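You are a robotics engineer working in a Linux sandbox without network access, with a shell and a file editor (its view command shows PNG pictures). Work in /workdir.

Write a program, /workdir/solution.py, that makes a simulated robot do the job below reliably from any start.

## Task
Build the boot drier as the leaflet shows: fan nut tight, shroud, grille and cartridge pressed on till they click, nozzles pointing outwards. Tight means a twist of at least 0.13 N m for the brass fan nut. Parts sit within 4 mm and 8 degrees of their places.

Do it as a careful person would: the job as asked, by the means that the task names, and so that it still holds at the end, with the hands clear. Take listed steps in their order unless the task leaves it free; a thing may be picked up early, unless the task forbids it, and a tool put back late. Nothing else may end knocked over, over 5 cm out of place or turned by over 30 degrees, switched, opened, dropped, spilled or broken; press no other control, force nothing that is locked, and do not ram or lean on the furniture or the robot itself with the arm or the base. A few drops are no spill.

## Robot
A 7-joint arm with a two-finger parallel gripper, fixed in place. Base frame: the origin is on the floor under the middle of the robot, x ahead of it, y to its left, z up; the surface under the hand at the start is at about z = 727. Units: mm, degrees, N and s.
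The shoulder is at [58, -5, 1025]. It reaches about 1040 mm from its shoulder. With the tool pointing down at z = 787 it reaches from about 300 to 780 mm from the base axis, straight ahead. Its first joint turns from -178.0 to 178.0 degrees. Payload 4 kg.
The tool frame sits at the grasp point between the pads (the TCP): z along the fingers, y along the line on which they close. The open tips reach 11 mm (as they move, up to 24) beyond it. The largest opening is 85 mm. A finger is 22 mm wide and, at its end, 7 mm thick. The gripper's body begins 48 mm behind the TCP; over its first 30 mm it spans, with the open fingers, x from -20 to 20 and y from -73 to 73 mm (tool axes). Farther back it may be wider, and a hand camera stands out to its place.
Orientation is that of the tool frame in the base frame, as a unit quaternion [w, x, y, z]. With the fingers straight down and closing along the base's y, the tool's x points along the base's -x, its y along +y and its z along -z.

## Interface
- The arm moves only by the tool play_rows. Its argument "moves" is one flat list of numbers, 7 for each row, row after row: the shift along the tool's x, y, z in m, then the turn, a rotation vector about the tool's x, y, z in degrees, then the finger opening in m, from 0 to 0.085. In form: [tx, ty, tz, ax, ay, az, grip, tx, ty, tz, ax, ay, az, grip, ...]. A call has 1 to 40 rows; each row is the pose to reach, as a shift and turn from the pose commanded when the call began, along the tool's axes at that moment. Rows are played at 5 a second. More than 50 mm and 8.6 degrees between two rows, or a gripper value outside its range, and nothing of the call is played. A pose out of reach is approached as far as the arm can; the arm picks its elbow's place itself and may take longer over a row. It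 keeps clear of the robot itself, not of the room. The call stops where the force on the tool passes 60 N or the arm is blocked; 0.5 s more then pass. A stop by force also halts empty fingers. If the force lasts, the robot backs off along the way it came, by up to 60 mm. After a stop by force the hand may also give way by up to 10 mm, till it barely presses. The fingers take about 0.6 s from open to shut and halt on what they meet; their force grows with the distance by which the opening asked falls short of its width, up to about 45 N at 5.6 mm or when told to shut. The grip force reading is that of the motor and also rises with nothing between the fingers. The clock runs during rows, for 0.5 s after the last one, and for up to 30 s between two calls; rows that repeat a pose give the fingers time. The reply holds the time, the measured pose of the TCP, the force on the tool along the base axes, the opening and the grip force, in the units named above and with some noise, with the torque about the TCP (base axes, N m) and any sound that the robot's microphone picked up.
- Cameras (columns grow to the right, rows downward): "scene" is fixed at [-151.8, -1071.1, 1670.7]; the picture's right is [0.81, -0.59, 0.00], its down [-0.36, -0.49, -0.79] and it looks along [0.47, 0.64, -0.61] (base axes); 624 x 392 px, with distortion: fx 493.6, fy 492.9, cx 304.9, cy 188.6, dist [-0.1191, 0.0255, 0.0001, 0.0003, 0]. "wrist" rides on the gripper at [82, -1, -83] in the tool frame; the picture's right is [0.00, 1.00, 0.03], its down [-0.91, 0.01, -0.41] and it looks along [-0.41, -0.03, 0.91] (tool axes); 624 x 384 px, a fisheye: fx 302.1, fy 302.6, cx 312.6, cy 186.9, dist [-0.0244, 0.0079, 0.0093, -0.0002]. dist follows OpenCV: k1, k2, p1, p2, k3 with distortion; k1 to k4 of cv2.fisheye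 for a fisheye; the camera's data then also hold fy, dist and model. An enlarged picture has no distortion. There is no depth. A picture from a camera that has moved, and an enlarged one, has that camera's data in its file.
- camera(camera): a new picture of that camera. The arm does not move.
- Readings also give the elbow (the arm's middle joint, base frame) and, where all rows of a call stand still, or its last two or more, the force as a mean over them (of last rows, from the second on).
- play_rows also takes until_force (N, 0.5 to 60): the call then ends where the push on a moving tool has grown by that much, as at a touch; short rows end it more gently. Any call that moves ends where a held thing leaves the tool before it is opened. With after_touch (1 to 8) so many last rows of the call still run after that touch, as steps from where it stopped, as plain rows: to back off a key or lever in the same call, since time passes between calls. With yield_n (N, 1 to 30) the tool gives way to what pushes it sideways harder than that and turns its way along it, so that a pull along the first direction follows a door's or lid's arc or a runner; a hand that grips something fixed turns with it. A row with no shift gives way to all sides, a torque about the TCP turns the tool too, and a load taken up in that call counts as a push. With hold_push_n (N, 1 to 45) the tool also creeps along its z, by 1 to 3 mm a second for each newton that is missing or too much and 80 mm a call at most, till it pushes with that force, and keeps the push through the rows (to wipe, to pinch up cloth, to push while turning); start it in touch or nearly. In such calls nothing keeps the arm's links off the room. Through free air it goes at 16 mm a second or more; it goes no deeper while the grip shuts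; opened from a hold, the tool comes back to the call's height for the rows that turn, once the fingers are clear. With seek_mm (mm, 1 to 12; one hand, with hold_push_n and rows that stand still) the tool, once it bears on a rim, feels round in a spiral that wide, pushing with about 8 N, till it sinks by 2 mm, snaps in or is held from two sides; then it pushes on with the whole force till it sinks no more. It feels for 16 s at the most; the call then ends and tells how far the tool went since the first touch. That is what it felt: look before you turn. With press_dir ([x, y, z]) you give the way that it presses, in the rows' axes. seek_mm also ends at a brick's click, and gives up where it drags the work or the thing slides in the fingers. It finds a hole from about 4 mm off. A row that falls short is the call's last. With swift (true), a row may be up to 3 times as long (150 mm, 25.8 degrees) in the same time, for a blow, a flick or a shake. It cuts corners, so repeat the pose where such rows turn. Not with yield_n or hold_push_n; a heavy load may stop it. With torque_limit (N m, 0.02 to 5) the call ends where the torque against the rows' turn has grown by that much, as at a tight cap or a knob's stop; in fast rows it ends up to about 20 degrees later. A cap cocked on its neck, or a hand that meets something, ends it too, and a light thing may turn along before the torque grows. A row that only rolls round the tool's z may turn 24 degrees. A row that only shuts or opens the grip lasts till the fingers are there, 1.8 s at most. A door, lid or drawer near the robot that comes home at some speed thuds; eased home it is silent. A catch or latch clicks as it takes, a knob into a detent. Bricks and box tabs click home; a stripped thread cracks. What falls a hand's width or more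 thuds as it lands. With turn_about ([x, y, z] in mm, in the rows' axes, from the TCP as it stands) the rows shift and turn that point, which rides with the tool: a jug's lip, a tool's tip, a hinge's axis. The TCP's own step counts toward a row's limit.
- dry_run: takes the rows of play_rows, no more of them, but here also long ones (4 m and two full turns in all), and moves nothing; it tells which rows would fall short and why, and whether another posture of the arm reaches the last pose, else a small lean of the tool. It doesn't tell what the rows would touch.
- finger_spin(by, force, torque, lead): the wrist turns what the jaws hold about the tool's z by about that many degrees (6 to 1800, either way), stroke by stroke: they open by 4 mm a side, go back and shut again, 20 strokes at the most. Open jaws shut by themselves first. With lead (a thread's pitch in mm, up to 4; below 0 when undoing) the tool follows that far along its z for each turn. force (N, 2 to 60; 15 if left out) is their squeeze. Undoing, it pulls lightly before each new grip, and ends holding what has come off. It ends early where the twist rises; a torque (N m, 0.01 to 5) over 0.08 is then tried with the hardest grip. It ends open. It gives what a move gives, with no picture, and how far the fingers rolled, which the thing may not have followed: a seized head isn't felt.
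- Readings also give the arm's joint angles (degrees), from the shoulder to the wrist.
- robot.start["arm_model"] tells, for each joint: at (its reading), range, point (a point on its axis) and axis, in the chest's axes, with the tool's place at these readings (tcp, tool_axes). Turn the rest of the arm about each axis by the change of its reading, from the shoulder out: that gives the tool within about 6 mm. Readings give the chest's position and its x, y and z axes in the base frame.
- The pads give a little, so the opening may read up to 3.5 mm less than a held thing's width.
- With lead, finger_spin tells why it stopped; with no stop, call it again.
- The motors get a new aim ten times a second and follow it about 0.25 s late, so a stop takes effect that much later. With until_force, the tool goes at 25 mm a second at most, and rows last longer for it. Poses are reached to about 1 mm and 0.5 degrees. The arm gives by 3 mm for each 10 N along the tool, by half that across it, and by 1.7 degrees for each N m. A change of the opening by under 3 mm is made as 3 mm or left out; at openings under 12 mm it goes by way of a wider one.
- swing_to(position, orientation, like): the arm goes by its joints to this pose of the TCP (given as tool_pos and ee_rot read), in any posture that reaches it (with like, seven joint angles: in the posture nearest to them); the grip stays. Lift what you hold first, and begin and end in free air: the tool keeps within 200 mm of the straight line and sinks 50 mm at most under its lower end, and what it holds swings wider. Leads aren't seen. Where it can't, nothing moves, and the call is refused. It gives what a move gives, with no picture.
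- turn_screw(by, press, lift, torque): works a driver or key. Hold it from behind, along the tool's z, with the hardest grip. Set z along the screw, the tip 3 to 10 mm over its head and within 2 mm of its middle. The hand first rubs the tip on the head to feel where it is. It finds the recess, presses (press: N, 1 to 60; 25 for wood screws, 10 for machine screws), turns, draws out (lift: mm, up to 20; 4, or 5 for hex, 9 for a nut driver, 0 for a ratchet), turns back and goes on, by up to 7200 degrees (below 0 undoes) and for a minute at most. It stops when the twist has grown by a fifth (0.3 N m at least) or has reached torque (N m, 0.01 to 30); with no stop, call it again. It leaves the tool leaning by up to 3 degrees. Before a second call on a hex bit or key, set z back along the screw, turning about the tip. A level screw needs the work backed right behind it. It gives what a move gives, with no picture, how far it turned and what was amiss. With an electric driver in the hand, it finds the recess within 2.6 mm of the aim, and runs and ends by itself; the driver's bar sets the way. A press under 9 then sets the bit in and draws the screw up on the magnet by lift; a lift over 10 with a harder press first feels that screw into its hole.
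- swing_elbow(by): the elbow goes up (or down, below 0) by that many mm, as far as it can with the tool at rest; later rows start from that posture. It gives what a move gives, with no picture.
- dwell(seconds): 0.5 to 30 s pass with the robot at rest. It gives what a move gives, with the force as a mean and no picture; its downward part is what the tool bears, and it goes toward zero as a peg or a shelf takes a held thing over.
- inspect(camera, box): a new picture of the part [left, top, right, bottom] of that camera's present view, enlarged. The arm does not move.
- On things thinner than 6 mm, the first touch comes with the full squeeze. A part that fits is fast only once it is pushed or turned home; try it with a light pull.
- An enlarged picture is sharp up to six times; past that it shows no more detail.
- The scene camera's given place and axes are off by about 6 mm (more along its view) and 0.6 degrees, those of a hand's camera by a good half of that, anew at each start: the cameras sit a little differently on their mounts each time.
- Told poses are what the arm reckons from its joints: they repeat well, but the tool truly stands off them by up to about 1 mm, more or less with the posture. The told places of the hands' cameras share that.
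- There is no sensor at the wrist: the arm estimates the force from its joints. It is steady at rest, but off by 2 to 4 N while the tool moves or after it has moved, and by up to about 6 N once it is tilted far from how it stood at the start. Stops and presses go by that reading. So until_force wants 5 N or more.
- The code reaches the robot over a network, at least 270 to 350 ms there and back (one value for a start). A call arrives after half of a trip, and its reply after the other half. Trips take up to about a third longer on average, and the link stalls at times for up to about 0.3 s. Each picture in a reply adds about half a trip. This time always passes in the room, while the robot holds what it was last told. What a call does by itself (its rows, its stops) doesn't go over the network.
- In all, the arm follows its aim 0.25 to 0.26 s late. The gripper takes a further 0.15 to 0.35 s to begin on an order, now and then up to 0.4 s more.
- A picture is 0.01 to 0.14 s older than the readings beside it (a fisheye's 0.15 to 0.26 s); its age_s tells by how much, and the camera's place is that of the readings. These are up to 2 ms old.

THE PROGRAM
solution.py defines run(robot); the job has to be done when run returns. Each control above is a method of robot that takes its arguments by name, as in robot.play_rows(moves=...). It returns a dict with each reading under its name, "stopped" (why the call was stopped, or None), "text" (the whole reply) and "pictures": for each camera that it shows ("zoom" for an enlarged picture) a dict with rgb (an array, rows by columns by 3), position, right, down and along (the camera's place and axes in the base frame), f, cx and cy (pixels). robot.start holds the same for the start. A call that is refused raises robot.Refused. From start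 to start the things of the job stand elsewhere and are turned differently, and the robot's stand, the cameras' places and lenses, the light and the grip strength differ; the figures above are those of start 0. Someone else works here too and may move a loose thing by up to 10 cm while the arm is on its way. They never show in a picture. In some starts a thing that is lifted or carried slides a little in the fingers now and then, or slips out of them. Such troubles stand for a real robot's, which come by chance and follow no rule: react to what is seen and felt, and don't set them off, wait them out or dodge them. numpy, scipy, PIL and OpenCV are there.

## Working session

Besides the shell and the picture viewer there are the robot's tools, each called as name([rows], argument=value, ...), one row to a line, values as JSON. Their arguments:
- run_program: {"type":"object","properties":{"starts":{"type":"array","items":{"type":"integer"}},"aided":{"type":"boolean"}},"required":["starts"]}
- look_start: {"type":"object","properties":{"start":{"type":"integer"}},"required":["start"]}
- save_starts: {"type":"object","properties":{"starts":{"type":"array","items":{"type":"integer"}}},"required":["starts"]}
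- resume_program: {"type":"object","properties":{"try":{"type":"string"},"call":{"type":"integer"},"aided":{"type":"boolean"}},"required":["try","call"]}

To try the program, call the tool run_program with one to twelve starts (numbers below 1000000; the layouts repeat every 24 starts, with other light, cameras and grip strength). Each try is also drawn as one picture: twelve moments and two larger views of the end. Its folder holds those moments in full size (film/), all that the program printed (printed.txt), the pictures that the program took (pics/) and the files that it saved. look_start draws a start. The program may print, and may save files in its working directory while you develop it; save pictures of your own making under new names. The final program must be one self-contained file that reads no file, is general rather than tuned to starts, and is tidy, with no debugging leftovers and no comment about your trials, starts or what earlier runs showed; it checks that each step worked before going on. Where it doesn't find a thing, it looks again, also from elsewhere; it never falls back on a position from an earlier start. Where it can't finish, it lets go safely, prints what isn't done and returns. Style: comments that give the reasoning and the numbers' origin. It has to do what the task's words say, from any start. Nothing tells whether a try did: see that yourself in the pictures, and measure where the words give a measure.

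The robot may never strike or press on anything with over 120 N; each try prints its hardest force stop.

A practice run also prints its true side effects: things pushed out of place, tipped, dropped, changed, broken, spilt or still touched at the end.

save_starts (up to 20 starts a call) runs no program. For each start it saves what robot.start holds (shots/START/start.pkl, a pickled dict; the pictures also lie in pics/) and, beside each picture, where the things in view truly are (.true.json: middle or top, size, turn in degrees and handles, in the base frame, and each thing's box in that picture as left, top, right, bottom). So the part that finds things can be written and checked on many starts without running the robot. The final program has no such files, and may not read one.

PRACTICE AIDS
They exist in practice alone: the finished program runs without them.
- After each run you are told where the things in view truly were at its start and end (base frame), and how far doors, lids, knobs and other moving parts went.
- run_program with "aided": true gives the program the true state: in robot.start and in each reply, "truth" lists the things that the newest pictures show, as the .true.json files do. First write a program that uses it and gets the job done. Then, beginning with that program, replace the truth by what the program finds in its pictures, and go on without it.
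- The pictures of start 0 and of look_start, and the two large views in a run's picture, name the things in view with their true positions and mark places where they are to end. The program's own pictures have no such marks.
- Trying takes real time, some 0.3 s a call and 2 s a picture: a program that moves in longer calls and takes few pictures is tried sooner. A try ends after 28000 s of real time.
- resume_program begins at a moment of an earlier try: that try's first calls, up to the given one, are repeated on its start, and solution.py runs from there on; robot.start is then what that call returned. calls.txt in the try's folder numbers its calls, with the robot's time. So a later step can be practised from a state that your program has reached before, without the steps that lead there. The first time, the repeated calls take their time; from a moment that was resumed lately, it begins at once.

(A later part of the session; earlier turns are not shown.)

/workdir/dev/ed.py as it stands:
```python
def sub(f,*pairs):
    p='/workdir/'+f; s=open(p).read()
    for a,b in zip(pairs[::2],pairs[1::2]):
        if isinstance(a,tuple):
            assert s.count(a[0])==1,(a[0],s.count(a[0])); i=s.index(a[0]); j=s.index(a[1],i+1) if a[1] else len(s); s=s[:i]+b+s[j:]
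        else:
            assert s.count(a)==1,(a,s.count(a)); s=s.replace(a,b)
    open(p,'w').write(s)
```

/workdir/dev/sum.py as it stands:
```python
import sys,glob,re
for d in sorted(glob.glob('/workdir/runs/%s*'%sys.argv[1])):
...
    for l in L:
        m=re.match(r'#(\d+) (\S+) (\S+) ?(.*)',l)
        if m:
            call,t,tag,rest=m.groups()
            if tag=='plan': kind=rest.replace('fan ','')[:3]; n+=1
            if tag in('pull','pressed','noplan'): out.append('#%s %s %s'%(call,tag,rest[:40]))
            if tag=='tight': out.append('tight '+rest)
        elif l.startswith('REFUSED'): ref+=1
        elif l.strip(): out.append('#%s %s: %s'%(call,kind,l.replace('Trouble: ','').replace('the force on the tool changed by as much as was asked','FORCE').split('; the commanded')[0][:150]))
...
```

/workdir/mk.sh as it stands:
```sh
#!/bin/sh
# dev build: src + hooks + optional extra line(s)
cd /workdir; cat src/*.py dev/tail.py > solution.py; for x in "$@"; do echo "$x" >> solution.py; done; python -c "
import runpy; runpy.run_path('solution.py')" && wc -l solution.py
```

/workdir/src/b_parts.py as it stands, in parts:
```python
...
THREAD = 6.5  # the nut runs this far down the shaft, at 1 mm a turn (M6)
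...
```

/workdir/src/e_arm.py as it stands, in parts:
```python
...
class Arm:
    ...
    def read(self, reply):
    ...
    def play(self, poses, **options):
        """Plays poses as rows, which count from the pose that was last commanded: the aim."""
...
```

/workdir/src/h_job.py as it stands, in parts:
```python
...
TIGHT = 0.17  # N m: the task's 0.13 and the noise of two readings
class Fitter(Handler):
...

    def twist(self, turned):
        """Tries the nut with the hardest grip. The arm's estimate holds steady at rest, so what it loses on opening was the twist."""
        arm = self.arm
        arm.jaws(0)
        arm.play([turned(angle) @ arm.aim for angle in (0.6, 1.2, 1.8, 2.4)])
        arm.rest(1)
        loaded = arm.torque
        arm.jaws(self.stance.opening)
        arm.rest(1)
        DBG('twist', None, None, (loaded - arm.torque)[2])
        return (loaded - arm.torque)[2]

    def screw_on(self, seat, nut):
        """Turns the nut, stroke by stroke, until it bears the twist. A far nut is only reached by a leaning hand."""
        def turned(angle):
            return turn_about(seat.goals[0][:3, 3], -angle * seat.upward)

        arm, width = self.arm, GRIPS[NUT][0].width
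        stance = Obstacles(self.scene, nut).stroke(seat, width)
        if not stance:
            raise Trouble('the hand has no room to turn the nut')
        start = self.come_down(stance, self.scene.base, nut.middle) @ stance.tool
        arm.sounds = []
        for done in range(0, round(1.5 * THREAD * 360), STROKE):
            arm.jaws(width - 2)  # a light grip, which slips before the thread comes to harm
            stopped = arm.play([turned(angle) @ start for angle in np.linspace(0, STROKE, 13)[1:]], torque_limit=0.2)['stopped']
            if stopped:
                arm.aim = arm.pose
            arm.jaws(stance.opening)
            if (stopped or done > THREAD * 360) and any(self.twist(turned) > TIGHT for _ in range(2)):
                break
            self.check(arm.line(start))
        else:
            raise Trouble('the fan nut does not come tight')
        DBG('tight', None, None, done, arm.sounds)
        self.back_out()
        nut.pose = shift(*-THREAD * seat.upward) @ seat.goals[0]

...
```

run_program(starts=[1,2], aided=true)

```text
start 1: the program ran to its end; ended at 965 s after 438 calls; force stops 0; side effects: none; picture: runs/020_start1/film.png
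truly, at the start (base frame, mm): boot drier base middle [750.0, -33.0, 795.0], turned -75.0 degrees; grey drip dish middle [529.0, 325.0, 757.0], turned 34.0 degrees; long white duct middle [800.0, 202.0, 795.0], turned -28.0 degrees; short yellow duct middle [663.0, 388.0, 785.0], turned 69.0 degrees; orange nozzle middle [722.0, -307.0, 799.0], turned -88.0 degrees; grey drip dish middle [537.0, 154.0, 757.0], turned 14.0 degrees; long white duct middle [703.0, 277.0, 807.0], turned 92.0 degrees; short yellow duct middle [607.0, 395.0, 785.0], turned -34.0 degrees; orange nozzle middle [660.0, -384.0, 766.0], turned -108.0 degrees; grey drip dish middle [377.0, 353.0, 752.0], turned 118.0 degrees; long white duct middle [636.0, 205.0, 807.0], turned 92.0 degrees; orange nozzle middle [572.0, -312.0, 799.0], turned -88.0 degrees; grey drip dish middle [382.0, 179.0, 753.0], turned 161.0 degrees; long white duct middle [633.0, 274.0, 807.0], turned 92.0 degrees; orange nozzle middle [418.0, -287.0, 766.0], turned 136.0 degrees; black fan rotor middle [497.0, 35.0, 762.0], turned 47.0 degrees
truly, at the end (base frame, mm): boot drier base middle [752.0, -33.0, 795.0], turned -75.0 degrees; grey drip dish middle [529.0, 325.0, 757.0], turned 34.0 degrees; long white duct middle [800.0, 202.0, 795.0], turned -28.0 degrees; short yellow duct middle [663.0, 388.0, 785.0], turned 69.0 degrees; orange nozzle middle [722.0, -308.0, 799.0], turned -88.0 degrees; grey drip dish middle [537.0, 154.0, 757.0], turned 14.0 degrees; long white duct middle [703.0, 277.0, 807.0], turned 92.0 degrees; short yellow duct middle [607.0, 395.0, 785.0], turned -34.0 degrees; orange nozzle middle [659.0, -384.0, 766.0], turned -108.0 degrees; grey drip dish middle [376.0, 353.0, 752.0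], turned 118.0 degrees; long white duct middle [635.0, 205.0, 807.0], turned 92.0 degrees; orange nozzle middle [572.0, -312.0, 799.0], turned -88.0 degrees; grey drip dish middle [381.0, 179.0, 752.0], turned 161.0 degrees; long white duct middle [633.0, 274.0, 807.0], turned 92.0 degrees; orange nozzle middle [418.0, -287.0, 766.0], turned 136.0 degrees; white air filter middle [784.0, -25.0, 859.0], turned -140.0 degrees

start 2: the program ran to its end; ended at 983 s after 430 calls; force stops 0; side effects: none; picture: runs/020_start2/film.png
truly, at the start (base frame, mm): boot drier base middle [636.0, -144.0, 780.0], turned -82.0 degrees; grey drip dish middle [540.0, 213.0, 740.0], turned 76.0 degrees; long white duct middle [801.0, 93.0, 778.0], turned 80.0 degrees; short yellow duct middle [703.0, 160.0, 768.0], turned 90.0 degrees; orange nozzle middle [750.0, -436.0, 749.0], turned 95.0 degrees; grey drip dish middle [544.0, 75.0, 740.0], turned -61.0 degrees; long white duct middle [634.0, 89.0, 790.0], turned 90.0 degrees; short yellow duct middle [568.0, 278.0, 768.0], turned -173.0 degrees; orange nozzle middle [631.0, -425.0, 783.0], turned -90.0 degrees; grey drip dish middle [446.0, 213.0, 740.0], turned 152.0 degrees; long white duct middle [703.0, 230.0, 790.0], turned 90.0 degrees; orange nozzle middle [518.0, -461.0, 749.0], turned -127.0 degrees; grey drip dish middle [363.0, 96.0, 728.0], turned -82.0 degrees; long white duct middle [658.0, 283.0, 790.0], turned 56.0 degrees; orange nozzle middle [404.0, -451.0, 749.0], turned 101.0 degrees; black fan rotor middle [475.0, -12.0, 745.0], turned -147.0 degrees
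truly, at the end (base frame, mm): boot drier base middle [637.0, -143.0, 780.0], turned -82.0 degrees; grey drip dish middle [540.0, 213.0, 740.0], turned 76.0 degrees; long white duct middle [801.0, 93.0, 778.0], turned 80.0 degrees; short yellow duct middle [703.0, 159.0, 768.0], turned 90.0 degrees; orange nozzle middle [750.0, -436.0, 749.0], turned 95.0 degrees; grey drip dish middle [544.0, 75.0, 740.0], turned -61.0 degrees; long white duct middle [634.0, 89.0, 790.0], turned 90.0 degrees; short yellow duct middle [568.0, 278.0, 768.0], turned -173.0 degrees; orange nozzle middle [631.0, -425.0, 783.0], turned -90.0 degrees; grey drip dish middle [446.0, 213.0, 740.0], turned 152.0 degrees; long white duct middle [703.0, 229.0, 790.0], turned 90.0 degrees; orange nozzle middle [518.0, -461.0, 749.0], turned -127.0 degrees; grey drip dish middle [363.0, 96.0, 728.0], turned -82.0 degrees; long white duct middle [658.0, 283.0, 790.0], turned 56.0 degrees; orange nozzle middle [404.0, -451.0, 749.0], turned 101.0 degrees; white air filter middle [665.0, -140.0, 848.0], turned -50.0 degrees
```

```bash
cd /workdir && python dev/sum.py 020; for r in 1 2; do grep "update" runs/020_start$r/out.txt | cut -c1-200; grep twist runs/020_start$r/out.txt | awk '{printf "%s:%s ",$1,$4}'; echo; grep " off " runs/020_start$r/out.txt; done; grep torque_limit runs/020_start1/moves.txt | cut -c1-330 | sed -n '1,4p;22,26p'; grep -c "torque_limit.*stopped" runs/020_start*/moves.txt
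```

```text
020_start1 964s/1135 moves 4 ref 0 | tight 2520 [] | #436 fil: The boot drier is built.
020_start2 982s/1089 moves 5 ref 0 | #81 rot: the fingers did not get the fan rotor | tight 2430 [] | #428 fil: The boot drier is built.
#77 144s/111 update 15 base 0.84 mat 0.70 noz 0.63 noz 0.65 car 0.46 nut 0.64 gri 0.62 rot 0.63 MISSING []
#90 201s/142 update 3 base 0.84 mat 0.70 noz 0.63 noz 0.65 nut 0.64 gri 0.62 rot 0.63 MISSING []
#166:-0.01 #171:0.01 #204:0.01 #209:0.02 #226:0.01 #231:0.02 #240:0.01 #245:0.02 #258:0.0 #263:-0.08 #272:0.01 #277:0.0 #290:0.02 #295:0.03 #304:0.01 #309:0.01 #338:0.01 #343:0.01 #356:-0.05 #361:-0.05 #370:0.43 
#110 252s/191 off [-0.35 -0.38  0.28] []
#137 315s/254 off [ 0.76 -0.19 -0.9 ] []
#394 865s/1059 off [ 4.79 -1.57 -2.22] ['snap']
#419 922s/1107 off [ 0.23 -0.31  0.22] []
#76 148s/116 update 15 base 0.79 mat 0.70 noz 0.57 noz 0.64 noz 0.56 car 0.55 nut 0.62 MISSING []
#99 227s/161 update 3 base 0.79 mat 0.70 noz 0.57 noz 0.64 noz 0.56 car 0.55 nut 0.54 rot 0.56 MISSING []
#173 390s/313 update 3 base 0.79 mat 0.70 noz 0.57 noz 0.64 noz 0.56 car 0.55 nut 0.55 dri 0.57 MISSING []
#191:0.01 #196:0.02 #213:0.01 #218:0.02 #231:0.01 #236:0.01 #261:-0.02 #266:0.0 #323:-0.02 #328:-0.02 #337:0.03 #342:0.01 #351:0.12 #356:0.12 #365:0.79 
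#119 273s/206 off [ 0.34 -0.14 -0.44] []
#146 334s/272 off [ 0.36  0.08 -0.99] []
#389 896s/1022 off [0.63 0.18 0.01] ['snap']
#412 944s/1063 off [-0.23 -0.44  0.35] []
152 351.0 play_rows {'torque_limit': 0.2} 12 [  7.87  -8.38   2.87 -30.78   0.    84.57  19.5 ] -> [776.0, -19.1, 856.0] F [0.8, -0.6, 2.1] T [0.44, 0.01, 0.09] 21.8 q [ 16.  62.  34.  46. -17.  67. -40.] {}
156 362.3 play_rows {'torque_limit': 0.2} 12 [  7.87  -8.38   2.87 -30.78  -0.    84.57  19.5 ] -> [775.5, -18.7, 855.9] F [-0.1, -0.6, 0.4] T [0.22, 0.02, -0.06] 21.1 q [ 16.  62.  34.  47. -17.  66. -40.] {}
160 371.4 play_rows {'torque_limit': 0.2} 12 [  7.87  -8.38   2.87 -30.78  -0.    84.57  19.5 ] -> [774.4, -28.2, 856.0] F [-0.8, -1.6, 1.0] T [0.13, -0.05, 0.09] 21.1 q [ -3.  56.   6.  55. -16.  57.  34.] {'stopped': 'stopped in row 4: the torque grew by the amount asked; the commanded pose is now the measured one'}
174 397.4 play_rows {'torque_limit': 0.2} 12 [  7.87  -8.38   2.87 -30.78   0.    84.57  19.5 ] -> [775.8, -18.8, 856.3] F [1.4, -1.2, 0.9] T [0.18, 0.17, -0.03] 21.1 q [ 16.  62.  33.  47. -15.  67. -40.] {}
316 692.0 play_rows {'torque_limit': 0.2} 12 [  7.87  -8.38   2.87 -30.78  -0.    84.57  19.5 ] -> [776.1, -18.3, 856.3] F [1.3, 0.0, 1.0] T [0.57, -0.03, -0.18] 21.1 q [ 14.  61.  28.  46. -10.  66. -42.] {}
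320 702.4 play_rows {'torque_limit': 0.2} 12 [  7.87  -8.38   2.87 -30.78  -0.    84.57  19.5 ] -> [775.8, -18.2, 856.0] F [-0.4, 0.3, 1.3] T [0.12, 0.04, 0.09] 21.1 q [ 14.  61.  28.  47. -11.  66. -42.] {}
324 714.7 play_rows {'torque_limit': 0.2} 12 [  7.87  -8.38   2.87 -30.78  -0.    84.57  19.5 ] -> [776.1, -18.4, 857.2] F [0.9, 0.3, 2.8] T [0.21, -0.03, -0.08] 21.1 q [ 14.  61.  28.  46. -11.  66. -42.] {}
328 725.0 play_rows {'torque_limit': 0.2} 12 [  7.87  -8.38   2.87 -30.78  -0.    84.57  19.5 ] -> [775.6, -17.8, 856.2] F [1.7, 1.7, 0.4] T [-0.01, 0.16, -0.32] 21.1 q [ 14.  61.  28.  47. -11.  66. -42.] {}
332 734.4 play_rows {'torque_limit': 0.2} 12 [  7.87  -8.38   2.87 -30.78  -0.    84.57  19.5 ] -> [773.5, -27.2, 856.5] F [1.3, -1.5, 0.7] T [0.11, 0.24, 0.17] 21.1 q [-4. 55.  2. 56. -9. 55. 23.] {'stopped': 'stopped in row 5: the torque grew by the amount asked; the commanded pose is now the measured one'}
runs/020_start1/moves.txt:10
runs/020_start2/moves.txt:7
```

```bash
cd /workdir && cat > /tmp/e.py <<'EOF'
exec(open('/workdir/dev/ed.py').read())
sub('src/h_job.py',"def twist(self, turned):","def twist(self, nudge):",
"arm.play([turned(angle) @ arm.aim for angle in (0.6, 1.2, 1.8, 2.4)])","arm.play([nudge @ arm.aim])",
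"torque_limit=0.2)","torque_limit=0.3)",
"if (stopped or done > THREAD * 360) and any(self.twist(turned) > TIGHT for _ in range(2)):","if (stopped or done > (THREAD - 1) * 360) and any(self.twist(turned(angle)) > TIGHT for angle in (1.2, 2.4)):")
EOF
python /tmp/e.py && ./mk.sh
```

```text
2134 solution.py
```

run_program(starts=[97,98,100,101,102,103,104,105,106,107])

```text
start 97: the program ran to its end; ended at 1234 s after 485 calls; force stops 0; side effects: none; picture: runs/021_start97/film.png
truly, at the start (base frame, mm): boot drier base middle [750.0, -32.0, 795.0], turned -75.0 degrees; grey drip dish middle [529.0, 325.0, 757.0], turned 34.0 degrees; long white duct middle [800.0, 202.0, 795.0], turned -28.0 degrees; short yellow duct middle [663.0, 389.0, 785.0], turned 69.0 degrees; orange nozzle middle [722.0, -307.0, 799.0], turned -88.0 degrees; grey drip dish middle [537.0, 154.0, 757.0], turned 14.0 degrees; long white duct middle [703.0, 277.0, 807.0], turned 92.0 degrees; short yellow duct middle [607.0, 395.0, 785.0], turned -34.0 degrees; orange nozzle middle [660.0, -384.0, 766.0], turned -108.0 degrees; grey drip dish middle [377.0, 353.0, 752.0], turned 118.0 degrees; long white duct middle [635.0, 205.0, 807.0], turned 92.0 degrees; orange nozzle middle [573.0, -312.0, 799.0], turned -88.0 degrees; grey drip dish middle [382.0, 179.0, 753.0], turned 161.0 degrees; long white duct middle [633.0, 275.0, 807.0], turned 92.0 degrees; orange nozzle middle [418.0, -287.0, 766.0], turned 136.0 degrees; black fan rotor middle [497.0, 35.0, 762.0], turned 47.0 degrees
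truly, at the end (base frame, mm): boot drier base middle [756.0, -33.0, 794.0], turned -76.0 degrees; grey drip dish middle [529.0, 325.0, 757.0], turned 34.0 degrees; long white duct middle [800.0, 202.0, 795.0], turned -28.0 degrees; short yellow duct middle [663.0, 389.0, 785.0], turned 69.0 degrees; orange nozzle middle [723.0, -307.0, 799.0], turned -88.0 degrees; grey drip dish middle [537.0, 154.0, 757.0], turned 14.0 degrees; long white duct middle [703.0, 277.0, 807.0], turned 92.0 degrees; short yellow duct middle [607.0, 395.0, 785.0], turned -34.0 degrees; orange nozzle middle [660.0, -384.0, 766.0], turned -108.0 degrees; grey drip dish middle [377.0, 353.0, 752.0], turned 118.0 degrees; long white duct middle [636.0, 205.0, 807.0], turned 92.0 degrees; orange nozzle middle [573.0, -312.0, 799.0], turned -88.0 degrees; grey drip dish middle [381.0, 179.0, 752.0], turned 161.0 degrees; long white duct middle [633.0, 275.0, 807.0], turned 92.0 degrees; orange nozzle middle [418.0, -287.0, 766.0], turned 136.0 degrees; white air filter middle [790.0, -26.0, 859.0], turned 117.0 degrees

start 98: the program ran to its end; ended at 4277 s after 1791 calls; force stops 1, the hardest at 116 N; side effects: bd nozzle2 on the floor; drier board hangs over the edge; picture: runs/021_start98/film.png
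truly, at the start (base frame, mm): boot drier base middle [636.0, -144.0, 780.0], turned -82.0 degrees; grey drip dish middle [540.0, 213.0, 740.0], turned 76.0 degrees; long white duct middle [801.0, 93.0, 778.0], turned 80.0 degrees; short yellow duct middle [703.0, 160.0, 768.0], turned 90.0 degrees; orange nozzle middle [750.0, -436.0, 749.0], turned 95.0 degrees; grey drip dish middle [544.0, 75.0, 740.0], turned -61.0 degrees; long white duct middle [634.0, 89.0, 790.0], turned 90.0 degrees; short yellow duct middle [568.0, 278.0, 768.0], turned -173.0 degrees; orange nozzle middle [631.0, -425.0, 783.0], turned -90.0 degrees; grey drip dish middle [446.0, 213.0, 740.0], turned 152.0 degrees; long white duct middle [703.0, 230.0, 790.0], turned 90.0 degrees; orange nozzle middle [518.0, -461.0, 749.0], turned -127.0 degrees; grey drip dish middle [363.0, 96.0, 728.0], turned -82.0 degrees; long white duct middle [658.0, 283.0, 790.0], turned 56.0 degrees; orange nozzle middle [404.0, -451.0, 749.0], turned 101.0 degrees; black fan rotor middle [475.0, -12.0, 745.0], turned -147.0 degrees
truly, at the end (base frame, mm): boot drier base middle [809.0, -531.0, 776.0], turned 8.0 degrees; grey drip dish middle [701.0, -501.0, 794.0], turned -173.0 degrees; long white duct middle [716.0, -590.0, 845.0], turned 98.0 degrees; short yellow duct middle [708.0, -500.0, 919.0], turned 8.0 degrees; orange nozzle middle [702.0, -593.0, 987.0], turned -170.0 degrees; grey drip dish middle [919.0, -562.0, 783.0], turned 8.0 degrees; long white duct middle [704.0, -501.0, 845.0], turned -82.0 degrees; short yellow duct middle [720.0, -590.0, 919.0], turned 98.0 degrees; orange nozzle middle [524.0, -1405.0, 17.0], turned -163.0 degrees; grey drip dish middle [907.0, -473.0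, 783.0], turned -171.0 degrees; long white duct middle [910.0, -472.0, 834.0], turned 8.0 degrees; orange nozzle middle [949.0, -558.0, 922.0], turned 8.0 degrees; grey drip dish middle [714.0, -591.0, 794.0], turned 8.0 degrees; long white duct middle [922.0, -561.0, 834.0], turned -172.0 degrees; orange nozzle middle [641.0, -29.0, 783.0], turned -173.0 degrees; white air filter middle [810.0, -503.0, 843.0], turned 22.0 degrees

start 100: the program ran to its end; ended at 2667 s after 1110 calls; force stops 0; side effects: none; picture: runs/021_start100/film.png
truly, at the start (base frame, mm): boot drier base middle [732.0, -102.0, 794.0], turned 103.0 degrees; grey drip dish middle [516.0, 306.0, 754.0], turned -81.0 degrees; long white duct middle [800.0, 148.0, 792.0], turned -12.0 degrees; short yellow duct middle [681.0, 366.0, 782.0], turned -142.0 degrees; orange nozzle middle [830.0, -373.0, 763.0], turned 157.0 degrees; grey drip dish middle [533.0, 157.0, 754.0], turned 31.0 degrees; long white duct middle [667.0, 245.0, 804.0], turned 102.0 degrees; short yellow duct middle [598.0, 230.0, 782.0], turned 102.0 degrees; orange nozzle middle [712.0, -343.0, 797.0], turned -78.0 degrees; grey drip dish middle [410.0, 286.0, 754.0], turned 57.0 degrees; long white duct middle [613.0, 162.0, 804.0], turned 102.0 degrees; orange nozzle middle [615.0, -443.0, 763.0], turned -39.0 degrees; grey drip dish middle [431.0, 132.0, 754.0], turned -81.0 degrees; long white duct middle [584.0, 299.0, 804.0], turned 102.0 degrees; orange nozzle middle [424.0, -368.0, 751.0], turned -39.0 degrees; black fan rotor middle [551.0, -46.0, 759.0], turned -84.0 degrees
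truly, at the end (base frame, mm): boot drier base middle [725.0, -100.0, 794.0], turned 102.0 degrees; grey drip dish middle [658.0, -9.0, 807.0], turned -78.0 degrees; long white duct middle [658.0, -8.0, 858.0], turned -78.0 degrees; short yellow duct middle [704.0, -212.0, 932.0], turned -168.0 degrees; orange nozzle middle [819.0, -372.0, 763.0], turned 156.0 degrees; grey drip dish middle [704.0, -212.0, 807.0], turned -78.0 degrees; long white duct middle [746.0, 11.0, 858.0], turned -167.0 degrees; short yellow duct middle [791.0, -191.0, 932.0], turned 13.0 degrees; orange nozzle middle [709.0, -234.0, 999.0], turned -77.0 degrees; grey drip dish middle [747.0, 11.0, 807.0], turned 102.0 degrees; long white duct middle [703.0, -212.0, 858.0], turned 12.0 degrees; orange nozzle middle [797.0, -213.0, 999.0], turned -77.0 degrees; grey drip dish middle [791.0, -192.0, 807.0], turned -78.0 degrees; long white duct middle [791.0, -192.0, 858.0], turned 13.0 degrees; orange nozzle middle [742.0, 33.0, 947.0], turned 102.0 degrees; green fan shroud middle [697.0, -106.0, 833.0], turned 30.0 degrees

start 101: the program ran to its end; ended at 3837 s after 1775 calls; force stops 0; side effects: none; picture: runs/021_start101/film.png
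truly, at the start (base frame, mm): boot drier base middle [723.0, -62.0, 787.0], turned -14.0 degrees; grey drip dish middle [637.0, 400.0, 749.0], turned -2.0 degrees; long white duct middle [865.0, 322.0, 799.0], turned -26.0 degrees; short yellow duct middle [700.0, 79.0, 777.0], turned -96.0 degrees; orange nozzle middle [809.0, -315.0, 746.0], turned 70.0 degrees; grey drip dish middle [661.0, 180.0, 749.0], turned 159.0 degrees; long white duct middle [827.0, 219.0, 799.0], turned 74.0 degrees; short yellow duct middle [803.0, 348.0, 777.0], turned 38.0 degrees; orange nozzle middle [777.0, -406.0, 746.0], turned -67.0 degrees; grey drip dish middle [457.0, 321.0, 737.0], turned -27.0 degrees; long white duct middle [741.0, 171.0, 799.0], turned 165.0 degrees; orange nozzle middle [498.0, -341.0, 758.0], turned 10.0 degrees; grey drip dish middle [557.0, 223.0, 749.0], turned -149.0 degrees; long white duct middle [719.0, 254.0, 799.0], turned 80.0 degrees; orange nozzle middle [375.0, -343.0, 758.0], turned -63.0 degrees; black fan rotor middle [565.0, 104.0, 754.0], turned -180.0 degrees
truly, at the end (base frame, mm): boot drier base middle [724.0, -63.0, 787.0], turned -14.0 degrees; grey drip dish middle [814.0, -132.0, 798.0], turned -14.0 degrees; long white duct middle [613.0, -81.0, 853.0], turned -14.0 degrees; short yellow duct middle [636.0, 6.0, 927.0], turned 165.0 degrees; orange nozzle middle [594.0, -76.0, 994.0], turned 165.0 degrees; grey drip dish middle [613.0, -81.0, 802.0], turned -14.0 degrees; long white duct middle [635.0, 6.0, 853.0], turned 76.0 degrees; short yellow duct middle [615.0, -81.0, 927.0], turned -14.0 degrees; orange nozzle middle [616.0, 11.0, 994.0], turned 165.0 degrees; grey drip dish middle [836.0, -45.0, 799.0],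 turned -14.0 degrees; long white duct middle [814.0, -132.0, 849.0], turned 76.0 degrees; orange nozzle middle [837.0, -138.0, 938.0], turned -14.0 degrees; grey drip dish middle [635.0, 6.0, 802.0], turned 166.0 degrees; long white duct middle [837.0, -45.0, 849.0], turned -14.0 degrees; orange nozzle middle [860.0, -51.0, 938.0], turned -14.0 degrees; green fan shroud middle [731.0, -36.0, 826.0], turned 20.0 degrees

start 102: the program ran to its end; ended at 3653 s after 1705 calls; force stops 0; side effects: none; picture: runs/021_start102/film.png
truly, at the start (base frame, mm): boot drier base middle [647.0, -202.0, 786.0], turned 77.0 degrees; grey drip dish middle [501.0, 280.0, 746.0], turned 82.0 degrees; long white duct middle [624.0, -2.0, 796.0], turned 72.0 degrees; short yellow duct middle [638.0, 256.0, 774.0], turned -63.0 degrees; orange nozzle middle [604.0, -482.0, 755.0], turned -166.0 degrees; grey drip dish middle [529.0, 72.0, 746.0], turned -123.0 degrees; long white duct middle [682.0, 137.0, 796.0], turned 84.0 degrees; short yellow duct middle [655.0, 367.0, 742.0], turned -102.0 degrees; orange nozzle middle [537.0, -434.0, 788.0], turned -97.0 degrees; grey drip dish middle [436.0, 169.0, 746.0], turned 160.0 degrees; long white duct middle [604.0, 76.0, 796.0], turned 83.0 degrees; orange nozzle middle [462.0, -425.0, 788.0], turned -97.0 degrees; grey drip dish middle [342.0, 79.0, 741.0], turned 134.0 degrees; long white duct middle [612.0, 145.0, 796.0], turned 83.0 degrees; orange nozzle middle [392.0, -490.0, 758.0], turned -116.0 degrees; black fan rotor middle [416.0, -246.0, 751.0], turned 177.0 degrees
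truly, at the end (base frame, mm): boot drier base middle [647.0, -202.0, 786.0], turned 78.0 degrees; grey drip dish middle [668.0, -314.0, 799.0], turned 78.0 degrees; long white duct middle [581.0, -294.0, 850.0], turned -103.0 degrees; short yellow duct middle [669.0, -314.0, 924.0], turned -13.0 degrees; orange nozzle middle [630.0, -70.0, 939.0], turned 77.0 degrees; grey drip dish middle [580.0, -294.0, 799.0], turned 77.0 degrees; long white duct middle [713.0, -110.0, 850.0], turned 167.0 degrees; short yellow duct middle [581.0, -294.0, 924.0], turned 77.0 degrees; orange nozzle middle [718.0, -89.0, 939.0], turned 77.0 degrees; grey drip dish middle [713.0, -111.0, 799.0], turned 77.0 degrees; long white duct middle [625.0, -91.0, 850.0], turned 167.0 degrees; orange nozzle middle [664.0, -335.0, 991.0], turned -103.0 degrees; grey drip dish middle [626.0, -91.0, 799.0], turned -103.0 degrees; long white duct middle [668.0, -314.0, 850.0], turned 77.0 degrees; orange nozzle middle [576.0, -315.0, 991.0], turned -103.0 degrees; green fan shroud middle [619.0, -196.0, 825.0], turned 21.0 degrees

start 103: the program ran to its end; ended at 2223 s after 987 calls; force stops 0; side effects: none; picture: runs/021_start103/film.png
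truly, at the start (base frame, mm): boot drier base middle [747.0, -68.0, 784.0], turned -75.0 degrees; grey drip dish middle [522.0, 344.0, 744.0], turned -91.0 degrees; long white duct middle [808.0, 202.0, 782.0], turned 14.0 degrees; short yellow duct middle [668.0, 417.0, 760.0], turned 170.0 degrees; orange nozzle middle [784.0, -321.0, 753.0], turned 135.0 degrees; grey drip dish middle [564.0, 178.0, 744.0], turned -16.0 degrees; long white duct middle [706.0, 276.0, 794.0], turned 94.0 degrees; short yellow duct middle [611.0, 391.0, 772.0], turned 70.0 degrees; orange nozzle middle [667.0, -312.0, 786.0], turned -86.0 degrees; grey drip dish middle [368.0, 344.0, 739.0], turned -24.0 degrees; long white duct middle [641.0, 202.0, 794.0], turned 94.0 degrees; orange nozzle middle [415.0, -320.0, 746.0], turned -18.0 degrees; grey drip dish middle [453.0, 193.0, 744.0], turned 104.0 degrees; long white duct middle [574.0, 274.0, 794.0], turned 155.0 degrees; orange nozzle middle [606.0, -390.0, 760.0], turned -84.0 degrees; black fan rotor middle [503.0, 61.0, 749.0], turned -6.0 degrees
truly, at the end (base frame, mm): boot drier base middle [747.0, -68.0, 784.0], turned -75.0 degrees; grey drip dish middle [729.0, -180.0, 797.0], turned -75.0 degrees; long white duct middle [678.0, 21.0, 848.0], turned 14.0 degrees; short yellow duct middle [678.0, 21.0, 922.0], turned 104.0 degrees; orange nozzle middle [784.0, -321.0, 753.0], turned 135.0 degrees; grey drip dish middle [816.0, -157.0, 797.0], turned -76.0 degrees; long white duct middle [817.0, -158.0, 848.0], turned 104.0 degrees; short yellow duct middle [765.0, 43.0, 922.0], turned 104.0 degrees; orange nozzle middle [736.0, -202.0, 937.0], turned -76.0 degrees; grey drip dish middle [678.0, 21.0, 797.0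], turned 105.0 degrees; long white duct middle [730.0, -180.0, 848.0], turned 104.0 degrees; orange nozzle middle [760.0, 65.0, 989.0], turned 103.0 degrees; grey drip dish middle [765.0, 43.0, 797.0], turned 104.0 degrees; long white duct middle [765.0, 43.0, 848.0], turned -166.0 degrees; orange nozzle middle [822.0, -179.0, 937.0], turned -76.0 degrees; green fan shroud middle [774.0, -61.0, 823.0], turned 71.0 degrees

start 104: the program ran to its end; ended at 4256 s after 1587 calls; force stops 0; side effects: none; picture: runs/021_start104/film.png
truly, at the start (base frame, mm): boot drier base middle [724.0, -28.0, 796.0], turned 77.0 degrees; grey drip dish middle [576.0, 327.0, 758.0], turned -16.0 degrees; long white duct middle [854.0, 226.0, 754.0], turned -147.0 degrees; short yellow duct middle [641.0, 210.0, 786.0], turned -4.0 degrees; orange nozzle middle [770.0, -310.0, 755.0], turned 116.0 degrees; grey drip dish middle [550.0, 213.0, 758.0], turned 80.0 degrees; long white duct middle [609.0, 424.0, 796.0], turned -84.0 degrees; short yellow duct middle [704.0, 493.0, 754.0], turned 96.0 degrees; orange nozzle middle [592.0, -302.0, 801.0], turned -95.0 degrees; grey drip dish middle [426.0, 359.0, 758.0], turned -60.0 degrees; long white duct middle [723.0, 344.0, 808.0], turned 85.0 degrees; orange nozzle middle [342.0, -268.0, 762.0], turned 15.0 degrees; grey drip dish middle [394.0, 229.0, 755.0], turned 42.0 degrees; long white duct middle [647.0, 280.0, 808.0], turned 85.0 degrees; orange nozzle middle [544.0, -350.0, 769.0], turned -43.0 degrees; black fan rotor middle [504.0, -166.0, 763.0], turned -127.0 degrees
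truly, at the end (base frame, mm): boot drier base middle [727.0, -30.0, 796.0], turned 76.0 degrees; grey drip dish middle [747.0, -141.0, 807.0], turned 76.0 degrees; long white duct middle [663.0, -120.0, 864.0], turned -104.0 degrees; short yellow duct middle [755.0, -142.0, 932.0], turned -103.0 degrees; orange nozzle middle [667.0, -142.0, 1005.0], turned -104.0 degrees; grey drip dish middle [796.0, 60.0, 805.0], turned 77.0 degrees; long white duct middle [712.0, 82.0, 862.0], turned -105.0 degrees; short yellow duct middle [668.0, -120.0, 938.0], turned -14.0 degrees; orange nozzle middle [754.0, -164.0, 999.0], turned -103.0 degrees; grey drip dish middle [709.0, 82.0, 811.0], turned 76.0 degrees; long white duct middle [799.0, 60.0, 856.0], turned 75.0 degrees; orange nozzle middle [811.0, 81.0, 945.0], turned 75.0 degrees; grey drip dish middle [660.0, -120.0, 813.0], turned -104.0 degrees; long white duct middle [750.0, -142.0, 858.0], turned 76.0 degrees; orange nozzle middle [724.0, 103.0, 951.0], turned 75.0 degrees; white air filter middle [705.0, -23.0, 865.0], turned -117.0 degrees

start 105: the program did not end by itself; ended at 140 s after 76 calls; force stops 0; side effects: none; picture: runs/021_start105/film.png
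truly, at the start (base frame, mm): boot drier base middle [725.0, -98.0, 783.0], turned -6.0 degrees; grey drip dish middle [531.0, 390.0, 745.0], turned 8.0 degrees; long white duct middle [773.0, 155.0, 795.0], turned -171.0 degrees; short yellow duct middle [621.0, 395.0, 773.0], turned 101.0 degrees; orange nozzle middle [733.0, -303.0, 787.0], turned -90.0 degrees; grey drip dish middle [563.0, 190.0, 745.0], turned 168.0 degrees; long white duct middle [731.0, 281.0, 795.0], turned 90.0 degrees; short yellow duct middle [661.0, 351.0, 773.0], turned 90.0 degrees; orange nozzle middle [714.0, -381.0, 754.0], turned 40.0 degrees; grey drip dish middle [417.0, 303.0, 742.0], turned -13.0 degrees; long white duct middle [661.0, 211.0, 795.0], turned 90.0 degrees; orange nozzle middle [458.0, -360.0, 754.0], turned 103.0 degrees; grey drip dish middle [437.0, 213.0, 745.0], turned 41.0 degrees; long white duct middle [661.0, 281.0, 795.0], turned 90.0 degrees; orange nozzle middle [520.0, -404.0, 754.0], turned 128.0 degrees; black fan rotor middle [532.0, 111.0, 750.0], turned 75.0 degrees
truly, at the end (base frame, mm): boot drier base middle [725.0, -98.0, 783.0], turned -6.0 degrees; grey drip dish middle [531.0, 390.0, 745.0], turned 8.0 degrees; long white duct middle [773.0, 155.0, 795.0], turned -171.0 degrees; short yellow duct middle [621.0, 395.0, 773.0], turned 101.0 degrees; orange nozzle middle [733.0, -303.0, 787.0], turned -90.0 degrees; grey drip dish middle [563.0, 190.0, 745.0], turned 168.0 degrees; long white duct middle [731.0, 281.0, 795.0], turned 90.0 degrees; short yellow duct middle [661.0, 351.0, 773.0], turned 90.0 degrees; orange nozzle middle [714.0, -381.0, 754.0], turned 40.0 degrees; grey drip dish middle [417.0, 303.0, 742.0], turned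 -13.0 degrees; long white duct middle [661.0, 211.0, 795.0], turned 90.0 degrees; orange nozzle middle [458.0, -360.0, 754.0], turned 103.0 degrees; grey drip dish middle [437.0, 213.0, 745.0], turned 41.0 degrees; long white duct middle [661.0, 281.0, 795.0], turned 90.0 degrees; orange nozzle middle [520.0, -404.0, 754.0], turned 128.0 degrees; black fan rotor middle [532.0, 111.0, 750.0], turned 75.0 degrees

start 106: the program ran to its end; ended at 1282 s after 519 calls; force stops 0; side effects: none; picture: runs/021_start106/film.png
truly, at the start (base frame, mm): boot drier base middle [690.0, -126.0, 797.0], turned 159.0 degrees; grey drip dish middle [542.0, 382.0, 759.0], turned -127.0 degrees; long white duct middle [771.0, 218.0, 797.0], turned -55.0 degrees; short yellow duct middle [675.0, 427.0, 787.0], turned 50.0 degrees; orange nozzle middle [688.0, -279.0, 802.0], turned -91.0 degrees; grey drip dish middle [542.0, 242.0, 759.0], turned 61.0 degrees; long white duct middle [703.0, 305.0, 809.0], turned 89.0 degrees; short yellow duct middle [633.0, 307.0, 787.0], turned 89.0 degrees; orange nozzle middle [595.0, -388.0, 768.0], turned -66.0 degrees; grey drip dish middle [390.0, 409.0, 756.0], turned 0.0 degrees; long white duct middle [632.0, 237.0, 809.0], turned 89.0 degrees; orange nozzle middle [538.0, -275.0, 802.0], turned -91.0 degrees; grey drip dish middle [394.0, 234.0, 758.0], turned -41.0 degrees; long white duct middle [635.0, 377.0, 809.0], turned 89.0 degrees; orange nozzle middle [449.0, -263.0, 802.0], turned -10.0 degrees; black fan rotor middle [515.0, 157.0, 764.0], turned -18.0 degrees
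truly, at the end (base frame, mm): boot drier base middle [692.0, -127.0, 797.0], turned 159.0 degrees; grey drip dish middle [542.0, 382.0, 759.0], turned -127.0 degrees; long white duct middle [771.0, 218.0, 797.0], turned -55.0 degrees; short yellow duct middle [675.0, 427.0, 787.0], turned 50.0 degrees; orange nozzle middle [688.0, -279.0, 802.0], turned -91.0 degrees; grey drip dish middle [542.0, 242.0, 759.0], turned 61.0 degrees; long white duct middle [704.0, 305.0, 809.0], turned 89.0 degrees; short yellow duct middle [634.0, 307.0, 787.0], turned 89.0 degrees; orange nozzle middle [595.0, -388.0, 768.0], turned -66.0 degrees; grey drip dish middle [389.0, 409.0, 756.0], turned 0.0 degrees; long white duct middle [632.0, 237.0, 809.0], turned 89.0 degrees; orange nozzle middle [538.0, -275.0, 802.0], turned -91.0 degrees; grey drip dish middle [393.0, 234.0, 758.0], turned -41.0 degrees; long white duct middle [635.0, 377.0, 809.0], turned 89.0 degrees; orange nozzle middle [458.0, -259.0, 779.0], turned -2.0 degrees; white air filter middle [683.0, -153.0, 865.0], turned -126.0 degrees

start 107: the program ran to its end; ended at 1373 s after 605 calls; force stops 0; side effects: none; picture: runs/021_start107/film.png
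truly, at the start (base frame, mm): boot drier base middle [626.0, -39.0, 786.0], turned -72.0 degrees; grey drip dish middle [461.0, 391.0, 746.0], turned -171.0 degrees; long white duct middle [519.0, 275.0, 796.0], turned -27.0 degrees; short yellow duct middle [562.0, 393.0, 774.0], turned -55.0 degrees; orange nozzle middle [681.0, -345.0, 755.0], turned 72.0 degrees; grey drip dish middle [374.0, 77.0, 746.0], turned 121.0 degrees; long white duct middle [650.0, 286.0, 796.0], turned 95.0 degrees; short yellow duct middle [532.0, 217.0, 774.0], turned -147.0 degrees; orange nozzle middle [782.0, -374.0, 752.0], turned 108.0 degrees; grey drip dish middle [320.0, 327.0, 742.0], turned -24.0 degrees; long white duct middle [577.0, 150.0, 796.0], turned 63.0 degrees; orange nozzle middle [388.0, -360.0, 747.0], turned -34.0 degrees; grey drip dish middle [332.0, 184.0, 741.0], turned 82.0 degrees; long white duct middle [580.0, 280.0, 796.0], turned 95.0 degrees; orange nozzle middle [500.0, -421.0, 755.0], turned 97.0 degrees; black fan rotor middle [491.0, -212.0, 751.0], turned -14.0 degrees
truly, at the end (base frame, mm): boot drier base middle [626.0, -39.0, 786.0], turned -72.0 degrees; grey drip dish middle [461.0, 391.0, 746.0], turned -171.0 degrees; long white duct middle [519.0, 275.0, 796.0], turned -27.0 degrees; short yellow duct middle [562.0, 393.0, 774.0], turned -55.0 degrees; orange nozzle middle [681.0, -345.0, 755.0], turned 72.0 degrees; grey drip dish middle [374.0, 77.0, 746.0], turned 121.0 degrees; long white duct middle [650.0, 286.0, 796.0], turned 95.0 degrees; short yellow duct middle [532.0, 217.0, 774.0], turned -147.0 degrees; orange nozzle middle [783.0, -373.0, 751.0], turned 109.0 degrees; grey drip dish middle [319.0, 327.0,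 742.0], turned -23.0 degrees; long white duct middle [578.0, 150.0, 796.0], turned 63.0 degrees; orange nozzle middle [388.0, -360.0, 746.0], turned -33.0 degrees; grey drip dish middle [331.0, 184.0, 741.0], turned 83.0 degrees; long white duct middle [581.0, 280.0, 796.0], turned 95.0 degrees; orange nozzle middle [500.0, -421.0, 755.0], turned 97.0 degrees; white air filter middle [653.0, -31.0, 860.0], turned 59.0 degrees
```

```bash
cd /workdir && ls && ls runs | tail -20 && cat dev/sum.py && wc src/*.py
```

```text
dev
m.png
mk.sh
mont.py
old
pics
runs
shots
solution.py
src
start0
v
018_start73
018_start75
018_start77
018_start85
018_start94
019_start0
019_start1
019_start2
020_start1
020_start2
021_start100
021_start101
021_start102
021_start103
021_start104
021_start105
021_start106
021_start107
021_start97
021_start98
import sys,glob,re
for d in sorted(glob.glob('/workdir/runs/%s*'%sys.argv[1])):
    L=open(d+'/out.txt').read().splitlines(); out=[]; call='0'; kind=''; n=ref=0
    for l in L:
        m=re.match(r'#(\d+) (\S+) (\S+) ?(.*)',l)
        if m:
            call,t,tag,rest=m.groups()
            if tag=='plan': kind=rest.replace('fan ','')[:3]; n+=1
            if tag in('pull','pressed','noplan'): out.append('#%s %s %s'%(call,tag,rest[:40]))
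            if tag=='tight': out.append('tight '+rest)
        elif l.startswith('REFUSED'): ref+=1
        elif l.strip(): out.append('#%s %s: %s'%(call,kind,l.replace('Trouble: ','').replace('the force on the tool changed by as much as was asked','FORCE').split('; the commanded')[0][:150]))
    print(d.split('/')[-1],t,'moves',n,'ref',ref,'|',' | '.join(out)[:int(sys.argv[2]) if len(sys.argv)>2 else 900]); 
   237   1258  10056 src/a_geometry.py
   133    878   6722 src/b_parts.py
   370   2692  20979 src/c_vision.py
   268   1873  15292 src/d_scene.py
   175   1220   9685 src/e_arm.py
   368   2816  21086 src/f_planning.py
   166   1009   8837 src/g_worker.py
   361   1920  17994 src/h_job.py
  2078  13666 110651 total
```

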